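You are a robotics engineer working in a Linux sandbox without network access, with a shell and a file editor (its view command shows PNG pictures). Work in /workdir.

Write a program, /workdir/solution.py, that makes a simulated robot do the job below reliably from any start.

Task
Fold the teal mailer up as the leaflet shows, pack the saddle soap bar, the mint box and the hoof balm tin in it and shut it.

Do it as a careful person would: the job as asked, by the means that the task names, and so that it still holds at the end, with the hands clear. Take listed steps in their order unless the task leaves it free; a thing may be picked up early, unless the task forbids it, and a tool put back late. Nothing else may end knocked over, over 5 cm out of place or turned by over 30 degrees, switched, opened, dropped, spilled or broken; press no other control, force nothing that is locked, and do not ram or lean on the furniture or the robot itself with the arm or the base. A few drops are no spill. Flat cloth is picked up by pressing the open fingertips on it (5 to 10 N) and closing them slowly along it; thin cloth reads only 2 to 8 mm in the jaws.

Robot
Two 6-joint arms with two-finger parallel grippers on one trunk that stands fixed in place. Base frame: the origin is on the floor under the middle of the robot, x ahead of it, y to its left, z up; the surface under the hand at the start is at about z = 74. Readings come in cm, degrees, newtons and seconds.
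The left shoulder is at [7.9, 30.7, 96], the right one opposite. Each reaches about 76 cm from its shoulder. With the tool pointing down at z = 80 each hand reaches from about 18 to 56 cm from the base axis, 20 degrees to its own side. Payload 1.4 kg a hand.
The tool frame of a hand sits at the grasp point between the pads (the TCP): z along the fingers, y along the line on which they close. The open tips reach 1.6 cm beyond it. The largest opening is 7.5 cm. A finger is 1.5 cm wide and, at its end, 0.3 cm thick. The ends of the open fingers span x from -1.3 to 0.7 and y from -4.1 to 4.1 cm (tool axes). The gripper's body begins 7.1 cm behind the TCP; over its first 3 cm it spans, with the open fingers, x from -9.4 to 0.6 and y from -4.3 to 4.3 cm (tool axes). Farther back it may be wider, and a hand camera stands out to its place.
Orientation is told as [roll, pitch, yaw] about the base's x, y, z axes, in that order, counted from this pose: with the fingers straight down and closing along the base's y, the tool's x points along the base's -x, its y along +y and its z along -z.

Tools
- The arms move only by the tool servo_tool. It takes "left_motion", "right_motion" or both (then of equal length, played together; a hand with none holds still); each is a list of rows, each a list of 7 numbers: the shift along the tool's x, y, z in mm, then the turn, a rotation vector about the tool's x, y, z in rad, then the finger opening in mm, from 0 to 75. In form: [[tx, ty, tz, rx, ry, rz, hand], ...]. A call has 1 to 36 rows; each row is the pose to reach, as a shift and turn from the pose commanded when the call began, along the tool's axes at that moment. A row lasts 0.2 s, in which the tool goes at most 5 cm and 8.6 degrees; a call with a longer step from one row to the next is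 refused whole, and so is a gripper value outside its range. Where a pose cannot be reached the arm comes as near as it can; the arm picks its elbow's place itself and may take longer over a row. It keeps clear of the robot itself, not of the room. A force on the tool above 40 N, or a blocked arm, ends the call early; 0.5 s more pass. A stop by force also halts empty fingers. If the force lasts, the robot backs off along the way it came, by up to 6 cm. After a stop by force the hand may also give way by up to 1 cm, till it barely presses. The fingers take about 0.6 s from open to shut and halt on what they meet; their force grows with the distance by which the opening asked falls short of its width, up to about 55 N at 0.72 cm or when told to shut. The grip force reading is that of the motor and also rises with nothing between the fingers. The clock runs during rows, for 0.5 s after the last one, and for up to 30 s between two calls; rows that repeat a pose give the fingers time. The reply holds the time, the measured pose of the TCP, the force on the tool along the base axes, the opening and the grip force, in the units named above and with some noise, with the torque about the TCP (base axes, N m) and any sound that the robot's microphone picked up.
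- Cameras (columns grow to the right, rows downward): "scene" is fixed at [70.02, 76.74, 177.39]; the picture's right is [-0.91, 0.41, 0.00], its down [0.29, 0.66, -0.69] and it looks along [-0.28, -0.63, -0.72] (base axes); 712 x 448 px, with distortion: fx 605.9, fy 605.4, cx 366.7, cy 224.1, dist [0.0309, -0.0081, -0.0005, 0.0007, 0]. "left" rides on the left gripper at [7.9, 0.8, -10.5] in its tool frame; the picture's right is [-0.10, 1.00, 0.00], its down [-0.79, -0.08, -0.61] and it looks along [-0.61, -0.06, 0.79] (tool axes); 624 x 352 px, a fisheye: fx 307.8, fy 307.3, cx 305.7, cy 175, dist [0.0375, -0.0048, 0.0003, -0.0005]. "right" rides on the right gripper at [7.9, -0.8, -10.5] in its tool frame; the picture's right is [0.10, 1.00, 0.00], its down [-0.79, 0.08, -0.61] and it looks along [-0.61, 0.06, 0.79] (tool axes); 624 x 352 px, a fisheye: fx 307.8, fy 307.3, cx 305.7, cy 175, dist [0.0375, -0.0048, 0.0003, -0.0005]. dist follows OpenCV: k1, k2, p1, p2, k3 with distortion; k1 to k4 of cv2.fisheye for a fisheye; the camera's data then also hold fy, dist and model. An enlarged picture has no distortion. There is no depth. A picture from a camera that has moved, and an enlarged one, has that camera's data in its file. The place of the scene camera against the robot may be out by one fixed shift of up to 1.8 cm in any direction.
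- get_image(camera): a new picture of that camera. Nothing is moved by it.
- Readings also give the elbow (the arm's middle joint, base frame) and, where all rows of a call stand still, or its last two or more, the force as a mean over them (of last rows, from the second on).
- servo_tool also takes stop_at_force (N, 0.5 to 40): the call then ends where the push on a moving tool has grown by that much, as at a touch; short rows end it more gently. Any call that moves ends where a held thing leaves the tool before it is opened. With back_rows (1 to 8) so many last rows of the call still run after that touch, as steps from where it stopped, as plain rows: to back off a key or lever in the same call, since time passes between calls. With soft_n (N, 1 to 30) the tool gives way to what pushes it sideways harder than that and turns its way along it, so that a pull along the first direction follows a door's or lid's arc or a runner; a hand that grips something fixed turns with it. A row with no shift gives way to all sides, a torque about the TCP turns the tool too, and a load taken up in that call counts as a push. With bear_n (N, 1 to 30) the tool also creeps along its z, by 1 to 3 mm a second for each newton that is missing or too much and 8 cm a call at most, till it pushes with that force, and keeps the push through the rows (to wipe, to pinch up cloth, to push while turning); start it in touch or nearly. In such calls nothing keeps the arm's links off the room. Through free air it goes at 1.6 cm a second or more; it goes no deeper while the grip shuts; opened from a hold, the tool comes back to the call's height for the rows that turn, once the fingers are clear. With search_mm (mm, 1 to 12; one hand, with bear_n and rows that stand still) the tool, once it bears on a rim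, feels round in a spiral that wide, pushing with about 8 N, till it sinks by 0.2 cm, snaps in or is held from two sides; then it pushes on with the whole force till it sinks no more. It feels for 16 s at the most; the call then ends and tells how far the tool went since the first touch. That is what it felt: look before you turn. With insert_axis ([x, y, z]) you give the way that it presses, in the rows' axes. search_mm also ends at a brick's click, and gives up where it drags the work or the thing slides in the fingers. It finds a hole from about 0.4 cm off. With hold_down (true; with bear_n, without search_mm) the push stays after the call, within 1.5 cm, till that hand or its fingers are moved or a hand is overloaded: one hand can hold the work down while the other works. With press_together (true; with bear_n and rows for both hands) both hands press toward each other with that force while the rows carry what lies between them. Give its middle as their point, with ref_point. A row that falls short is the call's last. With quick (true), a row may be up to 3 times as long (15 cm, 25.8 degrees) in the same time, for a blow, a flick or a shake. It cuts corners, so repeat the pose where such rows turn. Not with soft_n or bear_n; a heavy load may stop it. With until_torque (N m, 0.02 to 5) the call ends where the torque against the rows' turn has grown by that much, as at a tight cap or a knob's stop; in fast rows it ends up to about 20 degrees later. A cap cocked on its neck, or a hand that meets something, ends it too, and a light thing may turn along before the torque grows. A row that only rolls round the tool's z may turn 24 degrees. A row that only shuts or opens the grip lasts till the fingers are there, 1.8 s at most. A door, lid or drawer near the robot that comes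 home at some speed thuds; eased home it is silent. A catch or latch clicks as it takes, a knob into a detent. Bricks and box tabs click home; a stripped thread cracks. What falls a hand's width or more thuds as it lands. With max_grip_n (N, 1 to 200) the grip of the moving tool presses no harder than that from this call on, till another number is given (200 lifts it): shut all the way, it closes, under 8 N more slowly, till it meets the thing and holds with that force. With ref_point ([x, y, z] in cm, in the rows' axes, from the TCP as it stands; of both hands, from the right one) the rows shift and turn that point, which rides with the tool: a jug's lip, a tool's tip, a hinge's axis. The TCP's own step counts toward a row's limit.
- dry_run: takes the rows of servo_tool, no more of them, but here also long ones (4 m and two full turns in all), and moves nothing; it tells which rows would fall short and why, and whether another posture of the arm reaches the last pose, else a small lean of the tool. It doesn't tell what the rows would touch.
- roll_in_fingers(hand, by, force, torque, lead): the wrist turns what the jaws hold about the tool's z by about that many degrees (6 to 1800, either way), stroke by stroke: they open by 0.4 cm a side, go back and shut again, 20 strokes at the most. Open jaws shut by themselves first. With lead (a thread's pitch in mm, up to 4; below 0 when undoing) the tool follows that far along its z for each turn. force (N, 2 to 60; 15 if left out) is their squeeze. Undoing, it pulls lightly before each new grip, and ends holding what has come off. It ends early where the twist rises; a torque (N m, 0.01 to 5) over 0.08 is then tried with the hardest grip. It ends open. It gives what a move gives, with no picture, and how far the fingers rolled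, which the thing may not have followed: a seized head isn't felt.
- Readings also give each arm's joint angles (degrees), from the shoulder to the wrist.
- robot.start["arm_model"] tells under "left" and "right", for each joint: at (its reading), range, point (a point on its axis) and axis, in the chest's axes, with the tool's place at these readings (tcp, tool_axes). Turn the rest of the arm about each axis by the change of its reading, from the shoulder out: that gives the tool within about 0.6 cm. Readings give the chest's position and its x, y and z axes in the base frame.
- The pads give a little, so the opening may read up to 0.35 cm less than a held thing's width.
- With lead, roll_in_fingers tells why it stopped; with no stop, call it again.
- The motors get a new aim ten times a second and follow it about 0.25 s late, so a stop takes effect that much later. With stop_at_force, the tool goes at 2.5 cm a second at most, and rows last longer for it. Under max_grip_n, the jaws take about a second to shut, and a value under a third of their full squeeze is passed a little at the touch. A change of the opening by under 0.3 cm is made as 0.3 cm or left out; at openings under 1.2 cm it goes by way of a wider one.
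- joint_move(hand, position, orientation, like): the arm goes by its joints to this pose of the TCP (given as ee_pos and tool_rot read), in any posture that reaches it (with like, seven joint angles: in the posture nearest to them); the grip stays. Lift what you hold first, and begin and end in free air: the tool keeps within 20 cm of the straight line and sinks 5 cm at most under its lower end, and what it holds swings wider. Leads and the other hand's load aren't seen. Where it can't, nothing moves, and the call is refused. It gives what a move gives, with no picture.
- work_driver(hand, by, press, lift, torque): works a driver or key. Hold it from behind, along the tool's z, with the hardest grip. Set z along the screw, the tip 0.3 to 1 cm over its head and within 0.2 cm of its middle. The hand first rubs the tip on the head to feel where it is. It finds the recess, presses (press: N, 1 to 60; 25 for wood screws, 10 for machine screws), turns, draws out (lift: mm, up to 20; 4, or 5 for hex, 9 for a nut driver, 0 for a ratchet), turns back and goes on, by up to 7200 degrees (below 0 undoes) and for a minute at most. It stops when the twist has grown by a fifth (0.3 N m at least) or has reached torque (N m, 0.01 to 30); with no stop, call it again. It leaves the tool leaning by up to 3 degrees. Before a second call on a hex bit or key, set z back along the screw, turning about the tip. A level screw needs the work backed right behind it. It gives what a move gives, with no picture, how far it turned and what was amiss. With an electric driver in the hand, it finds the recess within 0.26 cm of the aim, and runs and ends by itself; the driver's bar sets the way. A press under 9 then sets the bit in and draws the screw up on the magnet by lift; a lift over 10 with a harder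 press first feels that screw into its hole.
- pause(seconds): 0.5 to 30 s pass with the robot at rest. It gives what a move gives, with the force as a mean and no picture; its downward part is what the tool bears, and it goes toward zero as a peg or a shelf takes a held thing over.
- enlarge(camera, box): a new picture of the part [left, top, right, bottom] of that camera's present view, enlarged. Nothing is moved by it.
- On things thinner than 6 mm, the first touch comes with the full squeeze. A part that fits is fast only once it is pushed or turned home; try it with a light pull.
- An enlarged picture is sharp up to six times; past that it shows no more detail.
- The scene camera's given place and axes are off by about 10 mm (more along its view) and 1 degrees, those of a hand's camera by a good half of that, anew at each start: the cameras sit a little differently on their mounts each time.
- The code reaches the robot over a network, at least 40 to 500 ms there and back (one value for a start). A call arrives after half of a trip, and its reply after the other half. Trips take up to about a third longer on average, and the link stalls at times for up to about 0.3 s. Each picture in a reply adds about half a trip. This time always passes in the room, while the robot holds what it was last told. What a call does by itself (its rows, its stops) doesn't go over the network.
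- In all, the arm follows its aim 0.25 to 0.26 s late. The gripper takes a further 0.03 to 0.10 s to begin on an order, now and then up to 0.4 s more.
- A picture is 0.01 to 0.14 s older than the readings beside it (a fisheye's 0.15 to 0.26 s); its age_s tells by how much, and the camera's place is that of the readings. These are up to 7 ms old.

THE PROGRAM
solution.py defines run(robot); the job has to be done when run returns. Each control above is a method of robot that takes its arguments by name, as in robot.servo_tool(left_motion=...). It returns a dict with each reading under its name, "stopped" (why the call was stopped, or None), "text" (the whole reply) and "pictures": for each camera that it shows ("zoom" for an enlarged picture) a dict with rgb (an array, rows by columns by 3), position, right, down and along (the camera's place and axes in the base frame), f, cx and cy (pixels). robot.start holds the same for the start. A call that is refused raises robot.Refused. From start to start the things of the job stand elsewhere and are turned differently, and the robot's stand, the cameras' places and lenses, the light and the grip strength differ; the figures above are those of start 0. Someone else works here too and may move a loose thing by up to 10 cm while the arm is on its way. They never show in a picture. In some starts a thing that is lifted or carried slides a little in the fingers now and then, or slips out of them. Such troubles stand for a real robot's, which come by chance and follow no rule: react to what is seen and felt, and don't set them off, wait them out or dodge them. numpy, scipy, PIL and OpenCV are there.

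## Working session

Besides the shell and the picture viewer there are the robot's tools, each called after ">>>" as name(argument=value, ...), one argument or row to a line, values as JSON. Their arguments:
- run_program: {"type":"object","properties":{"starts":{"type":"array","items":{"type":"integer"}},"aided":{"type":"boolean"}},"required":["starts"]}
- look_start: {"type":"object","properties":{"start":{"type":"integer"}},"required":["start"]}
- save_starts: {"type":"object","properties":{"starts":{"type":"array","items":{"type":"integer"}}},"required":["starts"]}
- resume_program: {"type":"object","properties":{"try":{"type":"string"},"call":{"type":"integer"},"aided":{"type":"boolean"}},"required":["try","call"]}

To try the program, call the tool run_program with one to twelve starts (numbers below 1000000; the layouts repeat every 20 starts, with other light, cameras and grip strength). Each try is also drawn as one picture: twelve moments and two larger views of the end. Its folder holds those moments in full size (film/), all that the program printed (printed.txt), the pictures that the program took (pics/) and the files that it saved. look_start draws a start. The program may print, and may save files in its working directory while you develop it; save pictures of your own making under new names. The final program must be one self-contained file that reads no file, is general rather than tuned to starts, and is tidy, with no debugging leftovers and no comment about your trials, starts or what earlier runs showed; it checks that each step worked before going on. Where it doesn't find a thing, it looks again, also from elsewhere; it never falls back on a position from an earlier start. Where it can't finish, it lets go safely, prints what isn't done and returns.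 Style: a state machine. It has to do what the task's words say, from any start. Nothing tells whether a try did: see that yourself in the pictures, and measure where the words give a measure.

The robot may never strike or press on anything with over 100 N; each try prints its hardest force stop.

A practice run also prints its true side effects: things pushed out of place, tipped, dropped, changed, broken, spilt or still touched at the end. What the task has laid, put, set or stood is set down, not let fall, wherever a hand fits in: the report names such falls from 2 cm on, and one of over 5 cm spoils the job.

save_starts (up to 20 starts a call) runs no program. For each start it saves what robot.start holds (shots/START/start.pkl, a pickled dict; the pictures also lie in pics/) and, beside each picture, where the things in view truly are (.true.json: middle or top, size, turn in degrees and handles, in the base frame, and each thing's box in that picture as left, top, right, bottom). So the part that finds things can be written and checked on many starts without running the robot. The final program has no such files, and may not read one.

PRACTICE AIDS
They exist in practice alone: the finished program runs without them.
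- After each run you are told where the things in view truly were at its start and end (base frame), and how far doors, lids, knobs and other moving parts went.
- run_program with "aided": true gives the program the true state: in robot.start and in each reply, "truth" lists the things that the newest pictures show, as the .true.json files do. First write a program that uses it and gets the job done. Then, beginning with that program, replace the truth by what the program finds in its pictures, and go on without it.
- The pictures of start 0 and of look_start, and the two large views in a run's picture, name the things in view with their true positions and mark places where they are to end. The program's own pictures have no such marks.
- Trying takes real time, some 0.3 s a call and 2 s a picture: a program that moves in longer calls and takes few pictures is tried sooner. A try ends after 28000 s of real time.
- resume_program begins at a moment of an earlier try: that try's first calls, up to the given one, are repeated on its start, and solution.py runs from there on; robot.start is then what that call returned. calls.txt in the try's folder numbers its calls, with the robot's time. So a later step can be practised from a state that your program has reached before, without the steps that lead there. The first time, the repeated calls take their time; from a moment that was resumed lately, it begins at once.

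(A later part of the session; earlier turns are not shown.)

```bash
cd /workdir; cat src/b_model.py; cat dev/lab.py; cat dev/f1.py; cat dev/build.py; cat dev/last.sh
```

```text
# ---------------------------------------------------------------- the mailer

CARD = 0.27
HALF_WIDTH, HALF_DEPTH, HEIGHT = 9.33, 5.15, 6.3
EAR_HINGE, EAR_END = 8.99, 13.58
WING_HINGE, WING_END = 8.21, 13.5
FRONT_END, LID_HINGE, TUCK_HINGE, TUCK_END = 11.39, 11.44, 21.48, 27.12
TOP_HINGE, INNER_HINGE, INNER_END = 15.63, 16.3, 22.23

Panel = namedtuple('Panel', 'parent pivot axis outline')


def mailer_panels():
    """The blank's panels, parents first, with their outlines as they lie flat."""
    panels = {}

    def add(name, parent, pivot, axis, outline):
        panels[name] = Panel(parent, vec(*pivot, CARD / 2), vec(*axis, 0), np.array(outline, float))

    def both(half):
        return half + [(-x, y) for x, y in half[::-1]]

    add('base', None, (0, 0), (1, 0), both([(HALF_WIDTH, -HALF_DEPTH), (HALF_WIDTH, HALF_DEPTH)]))
    add('front', 'base', (0, -HALF_DEPTH), (-1, 0),
        both([(0.3, -10.34), (0.8, -10.6), (1.12, -FRONT_END), (EAR_HINGE, -FRONT_END), (EAR_HINGE, -HALF_DEPTH)]))
    add('back', 'base', (0, HALF_DEPTH), (1, 0), both([(EAR_HINGE, HALF_DEPTH), (EAR_HINGE, LID_HINGE)]))
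    add('lid', 'back', (0, LID_HINGE), (1, 0), both([(WING_HINGE, LID_HINGE), (WING_HINGE, TUCK_HINGE)]))
    add('tuck', 'lid', (0, TUCK_HINGE), (1, 0),
        both([(7.68, TUCK_HINGE), (7.68, 24.9), (7.52, 25.75), (7.0, 26.52), (6.28, 26.98), (5.5, TUCK_END)]))
    ear = [(EAR_HINGE, 5.5), (13.2, 5.5), (EAR_END, 5.88), (EAR_END, 9.62), (11.15, 11.04), (EAR_HINGE, 11.18)]
    flaps = [
        ('front ear', 'front', EAR_HINGE, [(x, -y) for x, y in ear[::-1]]),
        ('back ear', 'back', EAR_HINGE, ear),
        ('wing', 'lid', WING_HINGE, [(WING_HINGE, 11.78), (9.43, 12.02), (10.68, 12.72), (11.78, 13.7),
                                     (12.8, 14.95), (WING_END, 16), (WING_END, 18.8), (WING_HINGE, 20.78)]),
        ('outer', 'base', HALF_WIDTH, [(HALF_WIDTH, -HALF_DEPTH), (9.8, -5.28), (TOP_HINGE, -5.28),
                                       (TOP_HINGE, 5.28), (9.8, 5.28), (HALF_WIDTH, HALF_DEPTH)]),
        ('top', '{} outer', TOP_HINGE, [(TOP_HINGE, -4.86), (INNER_HINGE, -4.83),
                                        (INNER_HINGE, 4.83), (TOP_HINGE, 4.86)]),
        ('inner', '{} top', INNER_HINGE, [(INNER_HINGE, -4.83), (INNER_END, -4.5),
                                          (INNER_END, 4.5), (INNER_HINGE, 4.83)])]
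    for hand, side in SIDE.items():
        for name, parent, hinge, outline in flaps:
            add(f'{hand} {name}', parent.format(hand), (side * hinge, 0), (0, -side),
                [(side * x, y) for x, y in outline[::side]])
    return panels


PANELS = mailer_panels()
NAMES = list(PANELS)
CHART_SCALE, CHART_HALF = 40, 30


def panel_chart():
    """A raster of the flat blank that holds each panel's number, and -1 beside the card."""
    chart = np.full((2 * CHART_HALF * CHART_SCALE,) * 2, -1, np.int16)
    for number, panel in reversed(list(enumerate(PANELS.values()))):
        cv2.fillPoly(chart, [np.round((panel.outline + CHART_HALF) * CHART_SCALE).astype(np.int32)], number)
    return chart


CHART = panel_chart()


def panel_at(points):
    cell = np.clip((points[..., :2] + CHART_HALF) * CHART_SCALE + 0.5, 0, len(CHART) - 1).astype(int)
    return CHART[cell[..., 1], cell[..., 0]]


def rim_samples(step=0.45):
    """Points on both faces along all panels' rims: panel number, place on the flat blank, direction."""
    rows = []
    for number, panel in enumerate(PANELS.values()):
        for a, b in zip(panel.outline, np.roll(panel.outline, -1, 0)):
            count = int(np.linalg.norm(b - a) / step)
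            rows += [(number, *(a + (b - a) * (i + 0.5) / count), z, *unit(b - a), 0)
                     for i in range(count) for z in (0, CARD)]
    rows = np.array(rows)
    rows = rows[(np.abs(rows[:, 1]) < INNER_END - 0.1) | (np.abs(rows[:, 2]) > 1.3)]      # the tabs are white
    return rows[:, 0].astype(int), rows[:, 1:4], rows[:, 4:]


RIM_PANEL, RIM_POINT, RIM_DIRECTION = rim_samples()


class Mailer:
    """The mailer's place on the table (x, y, yaw) and the angle of each crease."""

    def __init__(self, values):
        self.values = {**dict.fromkeys(NAMES[1:], 0.0), **values}
        self.R, self.origin = rot(EZ, self['yaw']), vec(self['x'], self['y'], TABLE)
        frames = {}
        for name, panel in PANELS.items():
            R, t = frames.get(panel.parent, (self.R, self.origin))
            fold = rot(panel.axis, self[name]) if panel.parent else np.eye(3)
            frames[name] = R @ fold, t + R @ (panel.pivot - fold @ panel.pivot)
        self.turns, self.shifts = (np.array(part) for part in zip(*frames.values()))

    def __getitem__(self, key):
        return self.values[key]

    def but(self, changes):
        return Mailer({**self.values, **changes})

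    def world(self, point):
        return self.origin + np.asarray(point, float) @ self.R.T

    def local(self, point):
        return (point - self.origin) @ self.R

    def place(self, numbers, points):
        """Where points of the flat blank, each on its panel, now are in the room."""
        return np.einsum('...ij,...j->...i', self.turns[numbers], points) + self.shifts[numbers]

    def cast(self, eye, rays):
        """For each ray: the distance to the card, and whether it meets a teal face there and not a cut edge."""
        eyes = np.einsum('pi,pij->pj', eye - self.shifts, self.turns)[:, None]
        rays = np.einsum('ni,pij->pnj', rays, self.turns)
        faces = (vec(0, CARD)[:, None, None] - eyes[..., 2]) / (rays[..., 2] + 1e-9)
        near, far = faces.min(0), faces.max(0)
        first, second = (panel_at(eyes + rays * t[..., None]) for t in (near, far))
        own = np.arange(len(NAMES))[:, None]
        distance = np.where(first == own, near, np.where(second == own, far, np.inf))
        distance[near <= 0] = np.inf
        hit, column = distance.argmin(0), np.arange(rays.shape[1])
        distance = distance[hit, column]
        return distance, np.isfinite(distance) & (first[hit, column] >= 0)


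# ---------------------------------------------------------------- pictures

class View:
    """A hand camera's picture with the camera's pose and the joint readings that go with it."""

    def __init__(self, hand, picture, q, lead, pose):
        self.hand, self.q, self.lead = hand, q, lead
        self.eye, self.axes = pose
        self.focal, self.centre = vec(picture['f'], picture['fy']), vec(picture['cx'], picture['cy'])
        self.lens = np.r_[np.asarray(picture['dist'])[::-1], 1]
        self.rgb = np.asarray(picture['rgb'])
        colour = self.rgb.astype(np.float32)
        red, green, blue = np.moveaxis(colour, -1, 0)
        bright = colour.mean(-1)
        self.teal = ((green + blue) / 2 - red) / (bright + 20)
        grey = (np.ptp(cv2.blur(colour, (3, 3)), axis=-1) < 0.2 * bright + 8) & (bright < 130)
        robot = cv2.morphologyEx(grey.astype(np.uint8), cv2.MORPH_OPEN, np.ones((5, 5), np.uint8))
        self.hidden = cv2.dilate(robot, np.ones((7, 7), np.uint8)).astype(np.float32)

    def project(self, points, pose=None):
        eye, axes = pose or (self.eye, self.axes)
        p = (points - eye) @ axes
        off = np.linalg.norm(p[..., :2], axis=-1, keepdims=True) + 1e-9
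        angle = np.minimum(np.arctan2(off, p[..., 2:]), 1.6)
        return self.centre + self.focal * p[..., :2] / off * angle * np.polyval(self.lens, angle ** 2)

    def rays(self, pixels):
        p = (pixels - self.centre) / self.focal
        off = angle = np.linalg.norm(p, axis=-1, keepdims=True) + 1e-9
        for _ in range(5):
            angle = off / np.polyval(self.lens, np.minimum(angle, 1.6) ** 2)
        return np.concatenate([p / off * np.sin(angle), np.cos(angle)], -1) @ self.axes.T


def sample(image, pixels, outside=np.nan):
    pixels = np.ascontiguousarray(pixels, np.float32)
    return cv2.remap(image, pixels, None, cv2.INTER_LINEAR, borderMode=cv2.BORDER_CONSTANT, borderValue=outside)


Edges = namedtuple('Edges', 'index target normal offset found')


def match_edges(view, mailer, reach, chosen=None):
    """Where the teal ends in the picture, within reach pixels of each rim point that should show it."""
    index = np.arange(len(RIM_PANEL)) if chosen is None else np.flatnonzero(chosen)
    points = mailer.place(RIM_PANEL[index], RIM_POINT[index])
    pixels = view.project(points)
    along = view.project(mailer.place(RIM_PANEL[index], RIM_POINT[index] + 0.1 * RIM_DIRECTION[index])) - pixels
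    normal = unit(along)[:, ::-1] * [1, -1]
    sides = np.concatenate([pixels - 0.7 * normal, pixels + 0.7 * normal])
    distance, teal = (part.reshape(2, -1) for part in mailer.cast(view.eye, view.rays(sides)))
    keep = (teal[0] != teal[1]) & (distance.min(0) > np.linalg.norm(points - view.eye, axis=1) - 0.6)
    keep &= (sample(view.hidden, pixels[None], 1)[0] < 0.5) & (np.linalg.norm(along, axis=1) > 0.2)
    index, pixels, normal = index[keep], pixels[keep], (normal * np.where(teal[:1].T, 1, -1))[keep]
    if not len(index):
        return Edges(index, pixels, normal, np.zeros(0), np.zeros(0, bool))
    steps = np.arange(-reach - 2.5, reach + 2.6, 0.5)
    profile = np.nan_to_num(sample(view.teal, pixels[:, None] + normal[:, None] * steps[:, None]))
    drop = profile[:, :-4] - profile[:, 4:]
    score = np.where(profile[:, :-10] > 0.2, drop[:, 3:-3], 0) * (1 - 0.3 * np.abs(steps[5:-5]) / reach)
    best, row = score.argmax(1), np.arange(len(index))
    before, peak, after = (drop[row, best + k] for k in (2, 3, 4))
    offset = steps[5:-5][best] + 0.25 * np.clip((before - after) / np.minimum(before - 2 * peak + after, -1e-6), -2, 2)
    return Edges(index, pixels + normal * offset[:, None], normal, offset, score[row, best] > 0.1)


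def edge_errors(view, mailer, edges, pose=None):
    pixels = view.project(mailer.place(RIM_PANEL[edges.index], RIM_POINT[edges.index]), pose)
    return ((pixels - edges.target) * edges.normal).sum(1)[edges.found]


def robust_step(errors, x, spread, scale):
    """Two reweighted Gauss-Newton steps on errors(x), with x held near 0 by its spread; also x's information."""
    for _ in range(2):
        error = errors(x)
        jacobian = np.stack([(errors(x + step) - error) / 0.01 for step in 0.01 * np.eye(len(x))], 1)
        weighted = jacobian.T / (1 + (error / scale) ** 2) / (4 * scale) ** 2
        information = weighted @ jacobian
        x = x - np.linalg.solve(information + np.diag(spread ** -2.0), weighted @ error + x / spread ** 2)
    return x, information


def nudged(pose, x):
    return pose[0] + x[:3], rotvec(x[3:]) @ pose[1]


def fit_camera(view, mailer):
    """Moves the view's camera till the mailer fits its picture; gives the count of edge points that agree."""
    start, x = (view.eye, view.axes), np.zeros(6)
    for reach in (36, 28, 20, 14, 9, 5, 3, 2):
        edges = match_edges(view, mailer, reach)
        x, view.information = robust_step(lambda y: edge_errors(view, mailer, edges, nudged(start, y)),
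                                          x, vec(2, 2, 2, 5, 5, 5), max(reach / 4, 0.6))
        view.eye, view.axes = nudged(start, x)
    agree = (np.abs(edge_errors(view, mailer, edges)) < 1.2).sum()
    return agree if agree > 0.7 * len(edges.index) else 0


MAP_X, MAP_Y = np.arange(0, 90, 0.5), np.arange(-75, 75, 0.5)
MAP_POINTS = np.stack([*np.meshgrid(MAP_X, MAP_Y), np.full((len(MAP_Y), len(MAP_X)), TABLE)], -1)


def search_blank(views):
    """The flat blank's rough place, by sliding its shape over the pictures as laid on the table."""
    evidence = 0
    for view in views:
        pixels = view.project(MAP_POINTS)
        evidence = evidence + np.clip(5 * sample(view.teal, pixels, 0), -1, 1) * (sample(view.hidden, pixels, 1) < 0.5)
    evidence = np.pad(evidence.astype(np.float32), 60)
    grid = np.stack([*np.meshgrid(*[np.arange(-60, 61) * 0.5] * 2), np.zeros((121, 121))], -1)
    results = []
    for yaw in range(-180, 180, 4):
        shape = (panel_at(grid @ rot(EZ, yaw)) >= 0).astype(np.float32)
        scores = cv2.matchTemplate(evidence, 2 * shape - cv2.dilate(shape, np.ones((13, 13))), cv2.TM_CCORR)
        _, score, _, (column, row) = cv2.minMaxLoc(scores)
        results.append((score / shape.sum(), MAP_X[column], MAP_Y[row], yaw))
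    score, x, y, yaw = max(results)
    return Mailer({'x': x, 'y': y, 'yaw': yaw}) if score > 0.3 else None


def calibrate(arms, views, mailer):
    """Fits both arms' errors and the blank's place to views whose cameras were fitted to that blank.
    Gives the blank and each view's misfit; the views' cameras are moved along with the blank."""
    whiten = [np.linalg.cholesky(np.linalg.inv(np.linalg.inv(view.information + 1e-3 * np.eye(6))
                                               + np.diag(vec(0.05, 0.05, 0.05, 0.12, 0.12, 0.12) ** 2))).T
              for view in views]
    seen = [(mailer.local(view.eye), mailer.R.T @ view.axes) for view in views]

    def misfits(x):
        for arm, errors in zip(arms.values(), x[3:].reshape(2, -1)):
            arm.errors = Arm.PRIOR + errors * Arm.SPREAD
        origin, R, rows = vec(x[0], x[1], TABLE), rot(EZ, x[2]), []
        for view, (eye, axes), weight in zip(views, seen, whiten):
            arm = arms[view.hand]
            view.eye, view.axes = origin + R @ eye, R @ axes
            eye, axes = arm.camera(view.q + arm.deviation(view.q, view.lead))
            rows.append(weight @ np.r_[eye - view.eye, logrot(axes @ view.axes.T)])
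        return np.array(rows)

    first = np.r_[mailer['x'], mailer['y'], mailer['yaw'],
                  np.ravel([(arm.errors - Arm.PRIOR) / Arm.SPREAD for arm in arms.values()])]
    x = least_squares(lambda y: np.r_[misfits(y).ravel(), y[3:]], first, method='lm', ftol=1e-4).x
    return mailer.but({'x': x[0], 'y': x[1], 'yaw': x[2]}), np.sqrt((misfits(x) ** 2).mean(1))


import glob,numpy as np
from scipy.spatial import cKDTree
exec(''.join(open(f).read() for f in sorted(glob.glob('/workdir/src/*.py')))); np.set_printoptions(precision=2,suppress=True,linewidth=200)
MV=Moves(None,None)
def M(x=38,y=0,yaw=-90,**k): return Mailer({'x':x,'y':y,'yaw':yaw,**{a.replace('_',' '):b for a,b in k.items()}})
def margin(pose,m,hand='right',full=False):
    p=MV.placed(hand,pose,m); r=inverse(SIDE[hand],p.tip-p.R@TIP,p.R); return r if full else r[1]
exec(open('/workdir/dev/body.py').read())
_g=np.stack([*np.meshgrid(np.arange(-23,23,.3),np.arange(-12,28,.3))],-1).reshape(-1,2); _n=panel_at(_g); _g,_n=np.c_[_g[_n>=0],np.full((_n>=0).sum(),CARD/2)],_n[_n>=0]
def card_tree(m,skip=()):
    k=~np.isin(_n,[NAMES.index(a) for a in skip]); return cKDTree(m.place(_n[k],_g[k])),_n[k]
def room(c):
    k=c[:,4]<6; e=c[k]
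    return (np.minimum(np.linalg.norm(np.maximum(np.abs(e[:,:3]-vec(0,0,80))-vec(17.3,43,5),0),axis=1),np.hypot(np.maximum(np.hypot(e[:,0]-6,np.abs(e[:,1])-30)-6.5,0),np.maximum(e[:,2]-98,0)))-e[:,3]*np.where(e[:,4]==4,1.28,1)).min()
def body(pose,m,hand='right',fine=True):
    p=MV.placed(hand,pose,m); q,mg=inverse(SIDE[hand],p.tip-p.R@TIP,p.R); return cloud(SIDE[hand],q,pose.gap,fine),mg
def clearance(pose,m,tree,hand='right',tip=False):
    c,_=body(pose,m,hand); H=c if tip else c[c[:,4]>0]
    d,j=tree[0].query(H[:,:3]); d=d-H[:,3]-CARD/2; i=d.argmin(); z=(H[:,2]-H[:,3]-TABLE).min()
    return (round(d[i],2),PART[int(H[i,4])],NAMES[tree[1][j[i]]]) if d[i]<z else (round(z,2),'','table')
def apart(a,b):
    d,j=cKDTree(b[b[:,3]==0,:3]).query(a[:,:3]); r=(d-a[:,3]).min(); bb=b[b[:,3]>0]
    return min(r,(np.linalg.norm(a[:,None,:3]-bb[None,:,:3],axis=-1)-a[:,None,3]-bb[None,:,3]).min())
def P(m,tip,R,gap=0.,push=(0,0,0),at=TIP):
    R=m.R@R; return Pose(m.world(tip)-R@(np.array(at,float)-TIP),R,gap,m.R@np.array(push,float),np.array(at,float))
VIEWS=[((12,-4,16),0,(0,0)),((5,0,8),0,(-30,0)),((10,3,10),60,(0,0)),((8,0,8),80,(-40,0)),((6,-5,9),45,(-18,18)),((6,6,10),0,(0,25)),((3,-2,8),-45,(0,5)),((8,-11,8),0,(0,30)),((16,0,7),20,(10,0))]
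def mir(s,tip,yaw,lean): return (s*tip[0],tip[1],tip[2]),tool(s*yaw,(s*lean[0],lean[1]))
def standby(m,h): return P(m,*mir(SIDE[h],(25,-6,18),0,(0,0)))
def calibration(rig,m):
    rig.move({h:[standby(m,h)] for h in HANDS}); V=[]
    for h in HANDS:
        for v in VIEWS:
            rig.move({h:[P(m,*mir(SIDE[h],*v),gap=7.5)]},speed=3,turn=6,rest=5); V.append(rig.view(h))
        rig.move({h:[standby(m,h)]},speed=3,turn=6)
    n=[fit_camera(v,m) for v in V]; print(np.array(n)); V=[v for v,k in zip(V,n) if k>40]
    m,mis=calibrate(rig.hands,V,m); print(m['x'],m['y'],m['yaw'],mis)
    for h in HANDS: print(rig.hands[h].errors)
    rig.wait(1)
    for h,a in rig.hands.items(): a.pose=a.measured(rig.reply)._replace(gap=a.pose.gap); a.q=a.joints(a.pose)[0]
    return m
class X:
    """experiment context: the mailer is followed by truth plus the calibration's offset"""
    def __init__(s,robot):
        s.rig,more=restore(robot); s.spy=s.rig.robot; s.m=Mailer(more['m']); t=s.spy.mailer()
        s.off=more.get('off') or {k:s.m[k]-t[k] for k in ('x','y','yaw')}
    def snap(s,tag='',**kw):
        t=s.spy.snap(tag,**kw); s.m=t.but({k:t[k]+s.off[k] for k in s.off}); return s.m
    def P(s,*a,**k): return P(s.m,*a,**k)
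    def go(s,left=None,right=None,**kw): s.rig.move({h:p for h,p in (('left',left),('right',right)) if p is not None},**kw)
    def rep(s,h,tag=''): report(s.rig,s.m,h,tag)
    def tip(s,h):
        p=s.rig.at(h); return s.m.local(p.tip+p.R@(s.rig.hands[h].pose.at-TIP))
    def save(s,name): save(name,s.rig,m=s.m.values,off=s.off)
    def press(s,h,xy,R,gap=0,n=20,above=6):
        p=lambda z,f=0:s.P((*xy,z),R,gap,(0,0,-f))
        s.go(**{h:[p(above)]}); s.go(**{h:[p(1.2),p(.4),p(.4,n)]},speed=1.2,rest=1)
    def lift(s,h,up=6):
        p=s.rig.hands[h].pose._replace(push=np.zeros(3)); s.go(**{h:[p,p._replace(tip=p.tip+up*EZ)]})
def tipzoom(x,h,half=30):
    a=x.rig.hands[h]; p=a.seat[1].T@(a.pose.at-a.seat[0]); off=np.hypot(*p[:2]); u,v=vec(306,175)+308*p[:2]/off*np.arctan2(off,p[2])
    x.spy.enlarge(camera=h,box=[int(u-half*1.5),int(v-half),int(u+half*1.5),int(v+half)])
"""build.py [experiment.py [checkpoint.pkl]] -> solution.py (no argument: the final program)"""
import sys,glob,base64,zlib,pickle
s=''.join(open(f).read() for f in sorted(glob.glob('/workdir/src/*.py')))
if len(sys.argv)>1:
    s+=open('/workdir/dev/hooks.py').read()
    if len(sys.argv)>2:
        b=open(sys.argv[2],'rb').read(); s+=f"CHECKPOINT={base64.b64encode(zlib.compress(b))!r}\n"; print('resume at call',pickle.loads(b)['n'])
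    else: s+='CHECKPOINT=None\n'
    s+=''.join(open(f).read() for f in sys.argv[1].split(','))
open('/workdir/solution.py','w').write(s); compile(s,'solution.py','exec')
#!/bin/bash
# last.sh [cols scale]: the newest run's log and a montage of its zooms
d=$(ls -d /workdir/runs/* | tail -1); echo $d; cat $d/log.txt
n=$(grep -c '^#' $d/log.txt); python3 /workdir/dev/montage.py /workdir/view/a.png ${1:-3} ${2:-0.62} $(ls $d/pics/*_zoom.png | tail -${3:-$n})
```

```bash
cd /workdir; ls runs | tail -5; ls runs/*066* runs/*066*/* | head -60
```

```text
(033,034) PLATFORM keep-out really: x<17.3 for z<85 (camera centre x>=19.6 or z>=87.7), arm base columns r 6.5. A cut row ends the call and the commanded pose stays there -> rig must re-sync (plan: joint_move to standby after a Setback).
(035) ears work (front 94, back 80). CREASES HAVE A FRICTION BAND ~16 deg wide: wall rests 76 from above, 60 from below; ear fold pushes the walls out -> re-push them after the last ear. Side scoop must be off the tab (Y=2.8).
(036) re-push of walls, side scoop (Y=2.8) and raise_side WORK (ck_raised 036 call 143). Ears do NOT stop the outer wall: roll needs ~zero net X force. Inner crease takes 90 first, then the top crease.
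(037) roll with s=4 tracks well but ends top 53/inner 123, no click. Crease = plateau moment ~0.9 N cm/cm beyond 15 deg (weaker inner crease takes all). Top crease must be loaded on its own (tip near corner, slide down).
(038) s=1.5 roll: top reaches 64 then is blocked (ear corners, walls at 70-76 -> need walls >=82). Testing harder overbend of front/back walls.
(039) hard press on back wall: 8N 139, 15N 143, 23N 149, 31N 155 (ears bend out to -49, rest -32) -> wall rests 92. Front stroke needs >=5 N feed-forward (3 N failed). ck_back (039 call 94).
(040) DWELL matters: holding ~8 s adds +7.5 deg to rest. Front: 8 N at r 5.9 -> 146 -> rest 87 (ears -9); 16 N -> 161 -> rest 96 (ears -41).
(041) hold at X=16.5 failed (blank pivoted). Two-finger holds load one finger only unless tilt is right (tilt stiffness ~25-40 Nm/rad with stuck tips) -> design holds as SINGLE POINT with push line through it, or use big r (12) on the lid for low force.
(042) J5 motor sticks out 9 cm from wrist (dev/body.py); any touch of wrist/forearm with the card = 'arm blocked' stop. Base hold is strong because card-table contact is at the panel corners (mu~0.37*N*10cm) even with a single finger.
(043) CLASP (pinch front wall, 18 N down) is a rock-solid hold for ears/scoop and keeps clear of the lid. ck_upright (043 call 124): front 89, back 92, right ears 97/94. Roll needs forward lean 35 to clear wing/lid.
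(044) raise_side sweeps the raised wing (inner wall's path |Y|<4.83) and pushes the back wall out to 76-79; top crease then stops at 70-77, no click. Wing must be <=0 or back wall leaning out while the inner wall passes over.
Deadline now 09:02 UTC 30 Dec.
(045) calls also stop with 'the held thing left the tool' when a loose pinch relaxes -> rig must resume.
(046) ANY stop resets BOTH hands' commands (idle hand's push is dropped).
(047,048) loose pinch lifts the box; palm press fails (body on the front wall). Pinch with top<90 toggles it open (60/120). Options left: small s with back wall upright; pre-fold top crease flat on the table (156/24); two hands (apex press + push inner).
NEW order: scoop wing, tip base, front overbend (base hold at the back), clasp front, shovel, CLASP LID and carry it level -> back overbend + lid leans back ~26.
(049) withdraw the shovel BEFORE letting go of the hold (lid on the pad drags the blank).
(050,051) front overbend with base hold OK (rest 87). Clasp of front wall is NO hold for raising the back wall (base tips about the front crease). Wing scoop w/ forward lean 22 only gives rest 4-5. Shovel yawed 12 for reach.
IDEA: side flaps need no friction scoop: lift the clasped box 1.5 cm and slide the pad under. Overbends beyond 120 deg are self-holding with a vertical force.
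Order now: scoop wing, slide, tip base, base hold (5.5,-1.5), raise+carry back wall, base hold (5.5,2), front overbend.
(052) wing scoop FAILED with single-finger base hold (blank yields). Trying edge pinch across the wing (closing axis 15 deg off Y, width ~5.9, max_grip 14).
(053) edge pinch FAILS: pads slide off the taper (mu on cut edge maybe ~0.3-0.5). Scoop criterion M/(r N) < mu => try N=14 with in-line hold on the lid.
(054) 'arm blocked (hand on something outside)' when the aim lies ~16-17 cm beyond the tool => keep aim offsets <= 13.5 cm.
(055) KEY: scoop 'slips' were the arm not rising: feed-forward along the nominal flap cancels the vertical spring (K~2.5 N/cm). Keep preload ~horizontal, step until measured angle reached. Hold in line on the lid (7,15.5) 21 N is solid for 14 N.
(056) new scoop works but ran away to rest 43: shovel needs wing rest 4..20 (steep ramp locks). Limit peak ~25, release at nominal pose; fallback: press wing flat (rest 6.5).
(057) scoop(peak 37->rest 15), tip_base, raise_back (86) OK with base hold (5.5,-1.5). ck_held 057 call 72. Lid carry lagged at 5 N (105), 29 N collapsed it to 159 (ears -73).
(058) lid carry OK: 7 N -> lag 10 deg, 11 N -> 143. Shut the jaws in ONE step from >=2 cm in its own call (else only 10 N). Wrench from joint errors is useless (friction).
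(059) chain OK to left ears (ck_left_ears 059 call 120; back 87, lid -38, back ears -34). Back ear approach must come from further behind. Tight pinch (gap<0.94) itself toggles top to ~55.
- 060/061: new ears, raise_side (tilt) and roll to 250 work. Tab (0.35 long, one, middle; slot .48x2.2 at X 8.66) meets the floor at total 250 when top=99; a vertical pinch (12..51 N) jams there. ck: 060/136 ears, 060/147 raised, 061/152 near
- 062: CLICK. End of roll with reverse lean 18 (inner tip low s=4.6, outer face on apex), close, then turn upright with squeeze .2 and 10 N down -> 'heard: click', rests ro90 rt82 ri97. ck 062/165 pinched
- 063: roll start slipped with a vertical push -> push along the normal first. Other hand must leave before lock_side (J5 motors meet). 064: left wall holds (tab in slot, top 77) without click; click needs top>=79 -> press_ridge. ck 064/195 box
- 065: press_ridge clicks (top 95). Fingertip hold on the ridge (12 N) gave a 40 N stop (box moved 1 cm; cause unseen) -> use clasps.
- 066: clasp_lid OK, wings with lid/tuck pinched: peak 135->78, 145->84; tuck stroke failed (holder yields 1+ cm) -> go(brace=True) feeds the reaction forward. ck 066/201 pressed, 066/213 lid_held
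063_start7
064_start7
065_start7
066_start7
067_start7
runs/066_start7/calls.txt
runs/066_start7/ck_flaps.pkl
runs/066_start7/ck_lid_held.pkl
runs/066_start7/ck_pressed.pkl
runs/066_start7/ck_swap.pkl
runs/066_start7/film.png
runs/066_start7/log.txt
runs/066_start7/printed.txt
runs/066_start7/solution.py

runs/066_start7:
calls.txt
ck_flaps.pkl
ck_lid_held.pkl
ck_pressed.pkl
ck_swap.pkl
film
film.png
log.txt
pics
printed.txt
solution.py

runs/066_start7/film:
00_444s.png
01_444s.png
02_469s.png
03_469s.png
04_494s.png
05_494s.png
06_521s.png
07_521s.png
08_551s.png
09_551s.png
10_570s.png
11_570s.png

runs/066_start7/pics:
244_zoom.json
244_zoom.png
245_zoom.json
245_zoom.png
250_zoom.json
250_zoom.png
263_zoom.json
263_zoom.png
269_zoom.json
269_zoom.png
272_zoom.json
272_zoom.png
277_zoom.json
277_zoom.png
280_zoom.json
280_zoom.png
284_zoom.json
284_zoom.png
286_zoom.json
286_zoom.png
292_zoom.json
292_zoom.png
```

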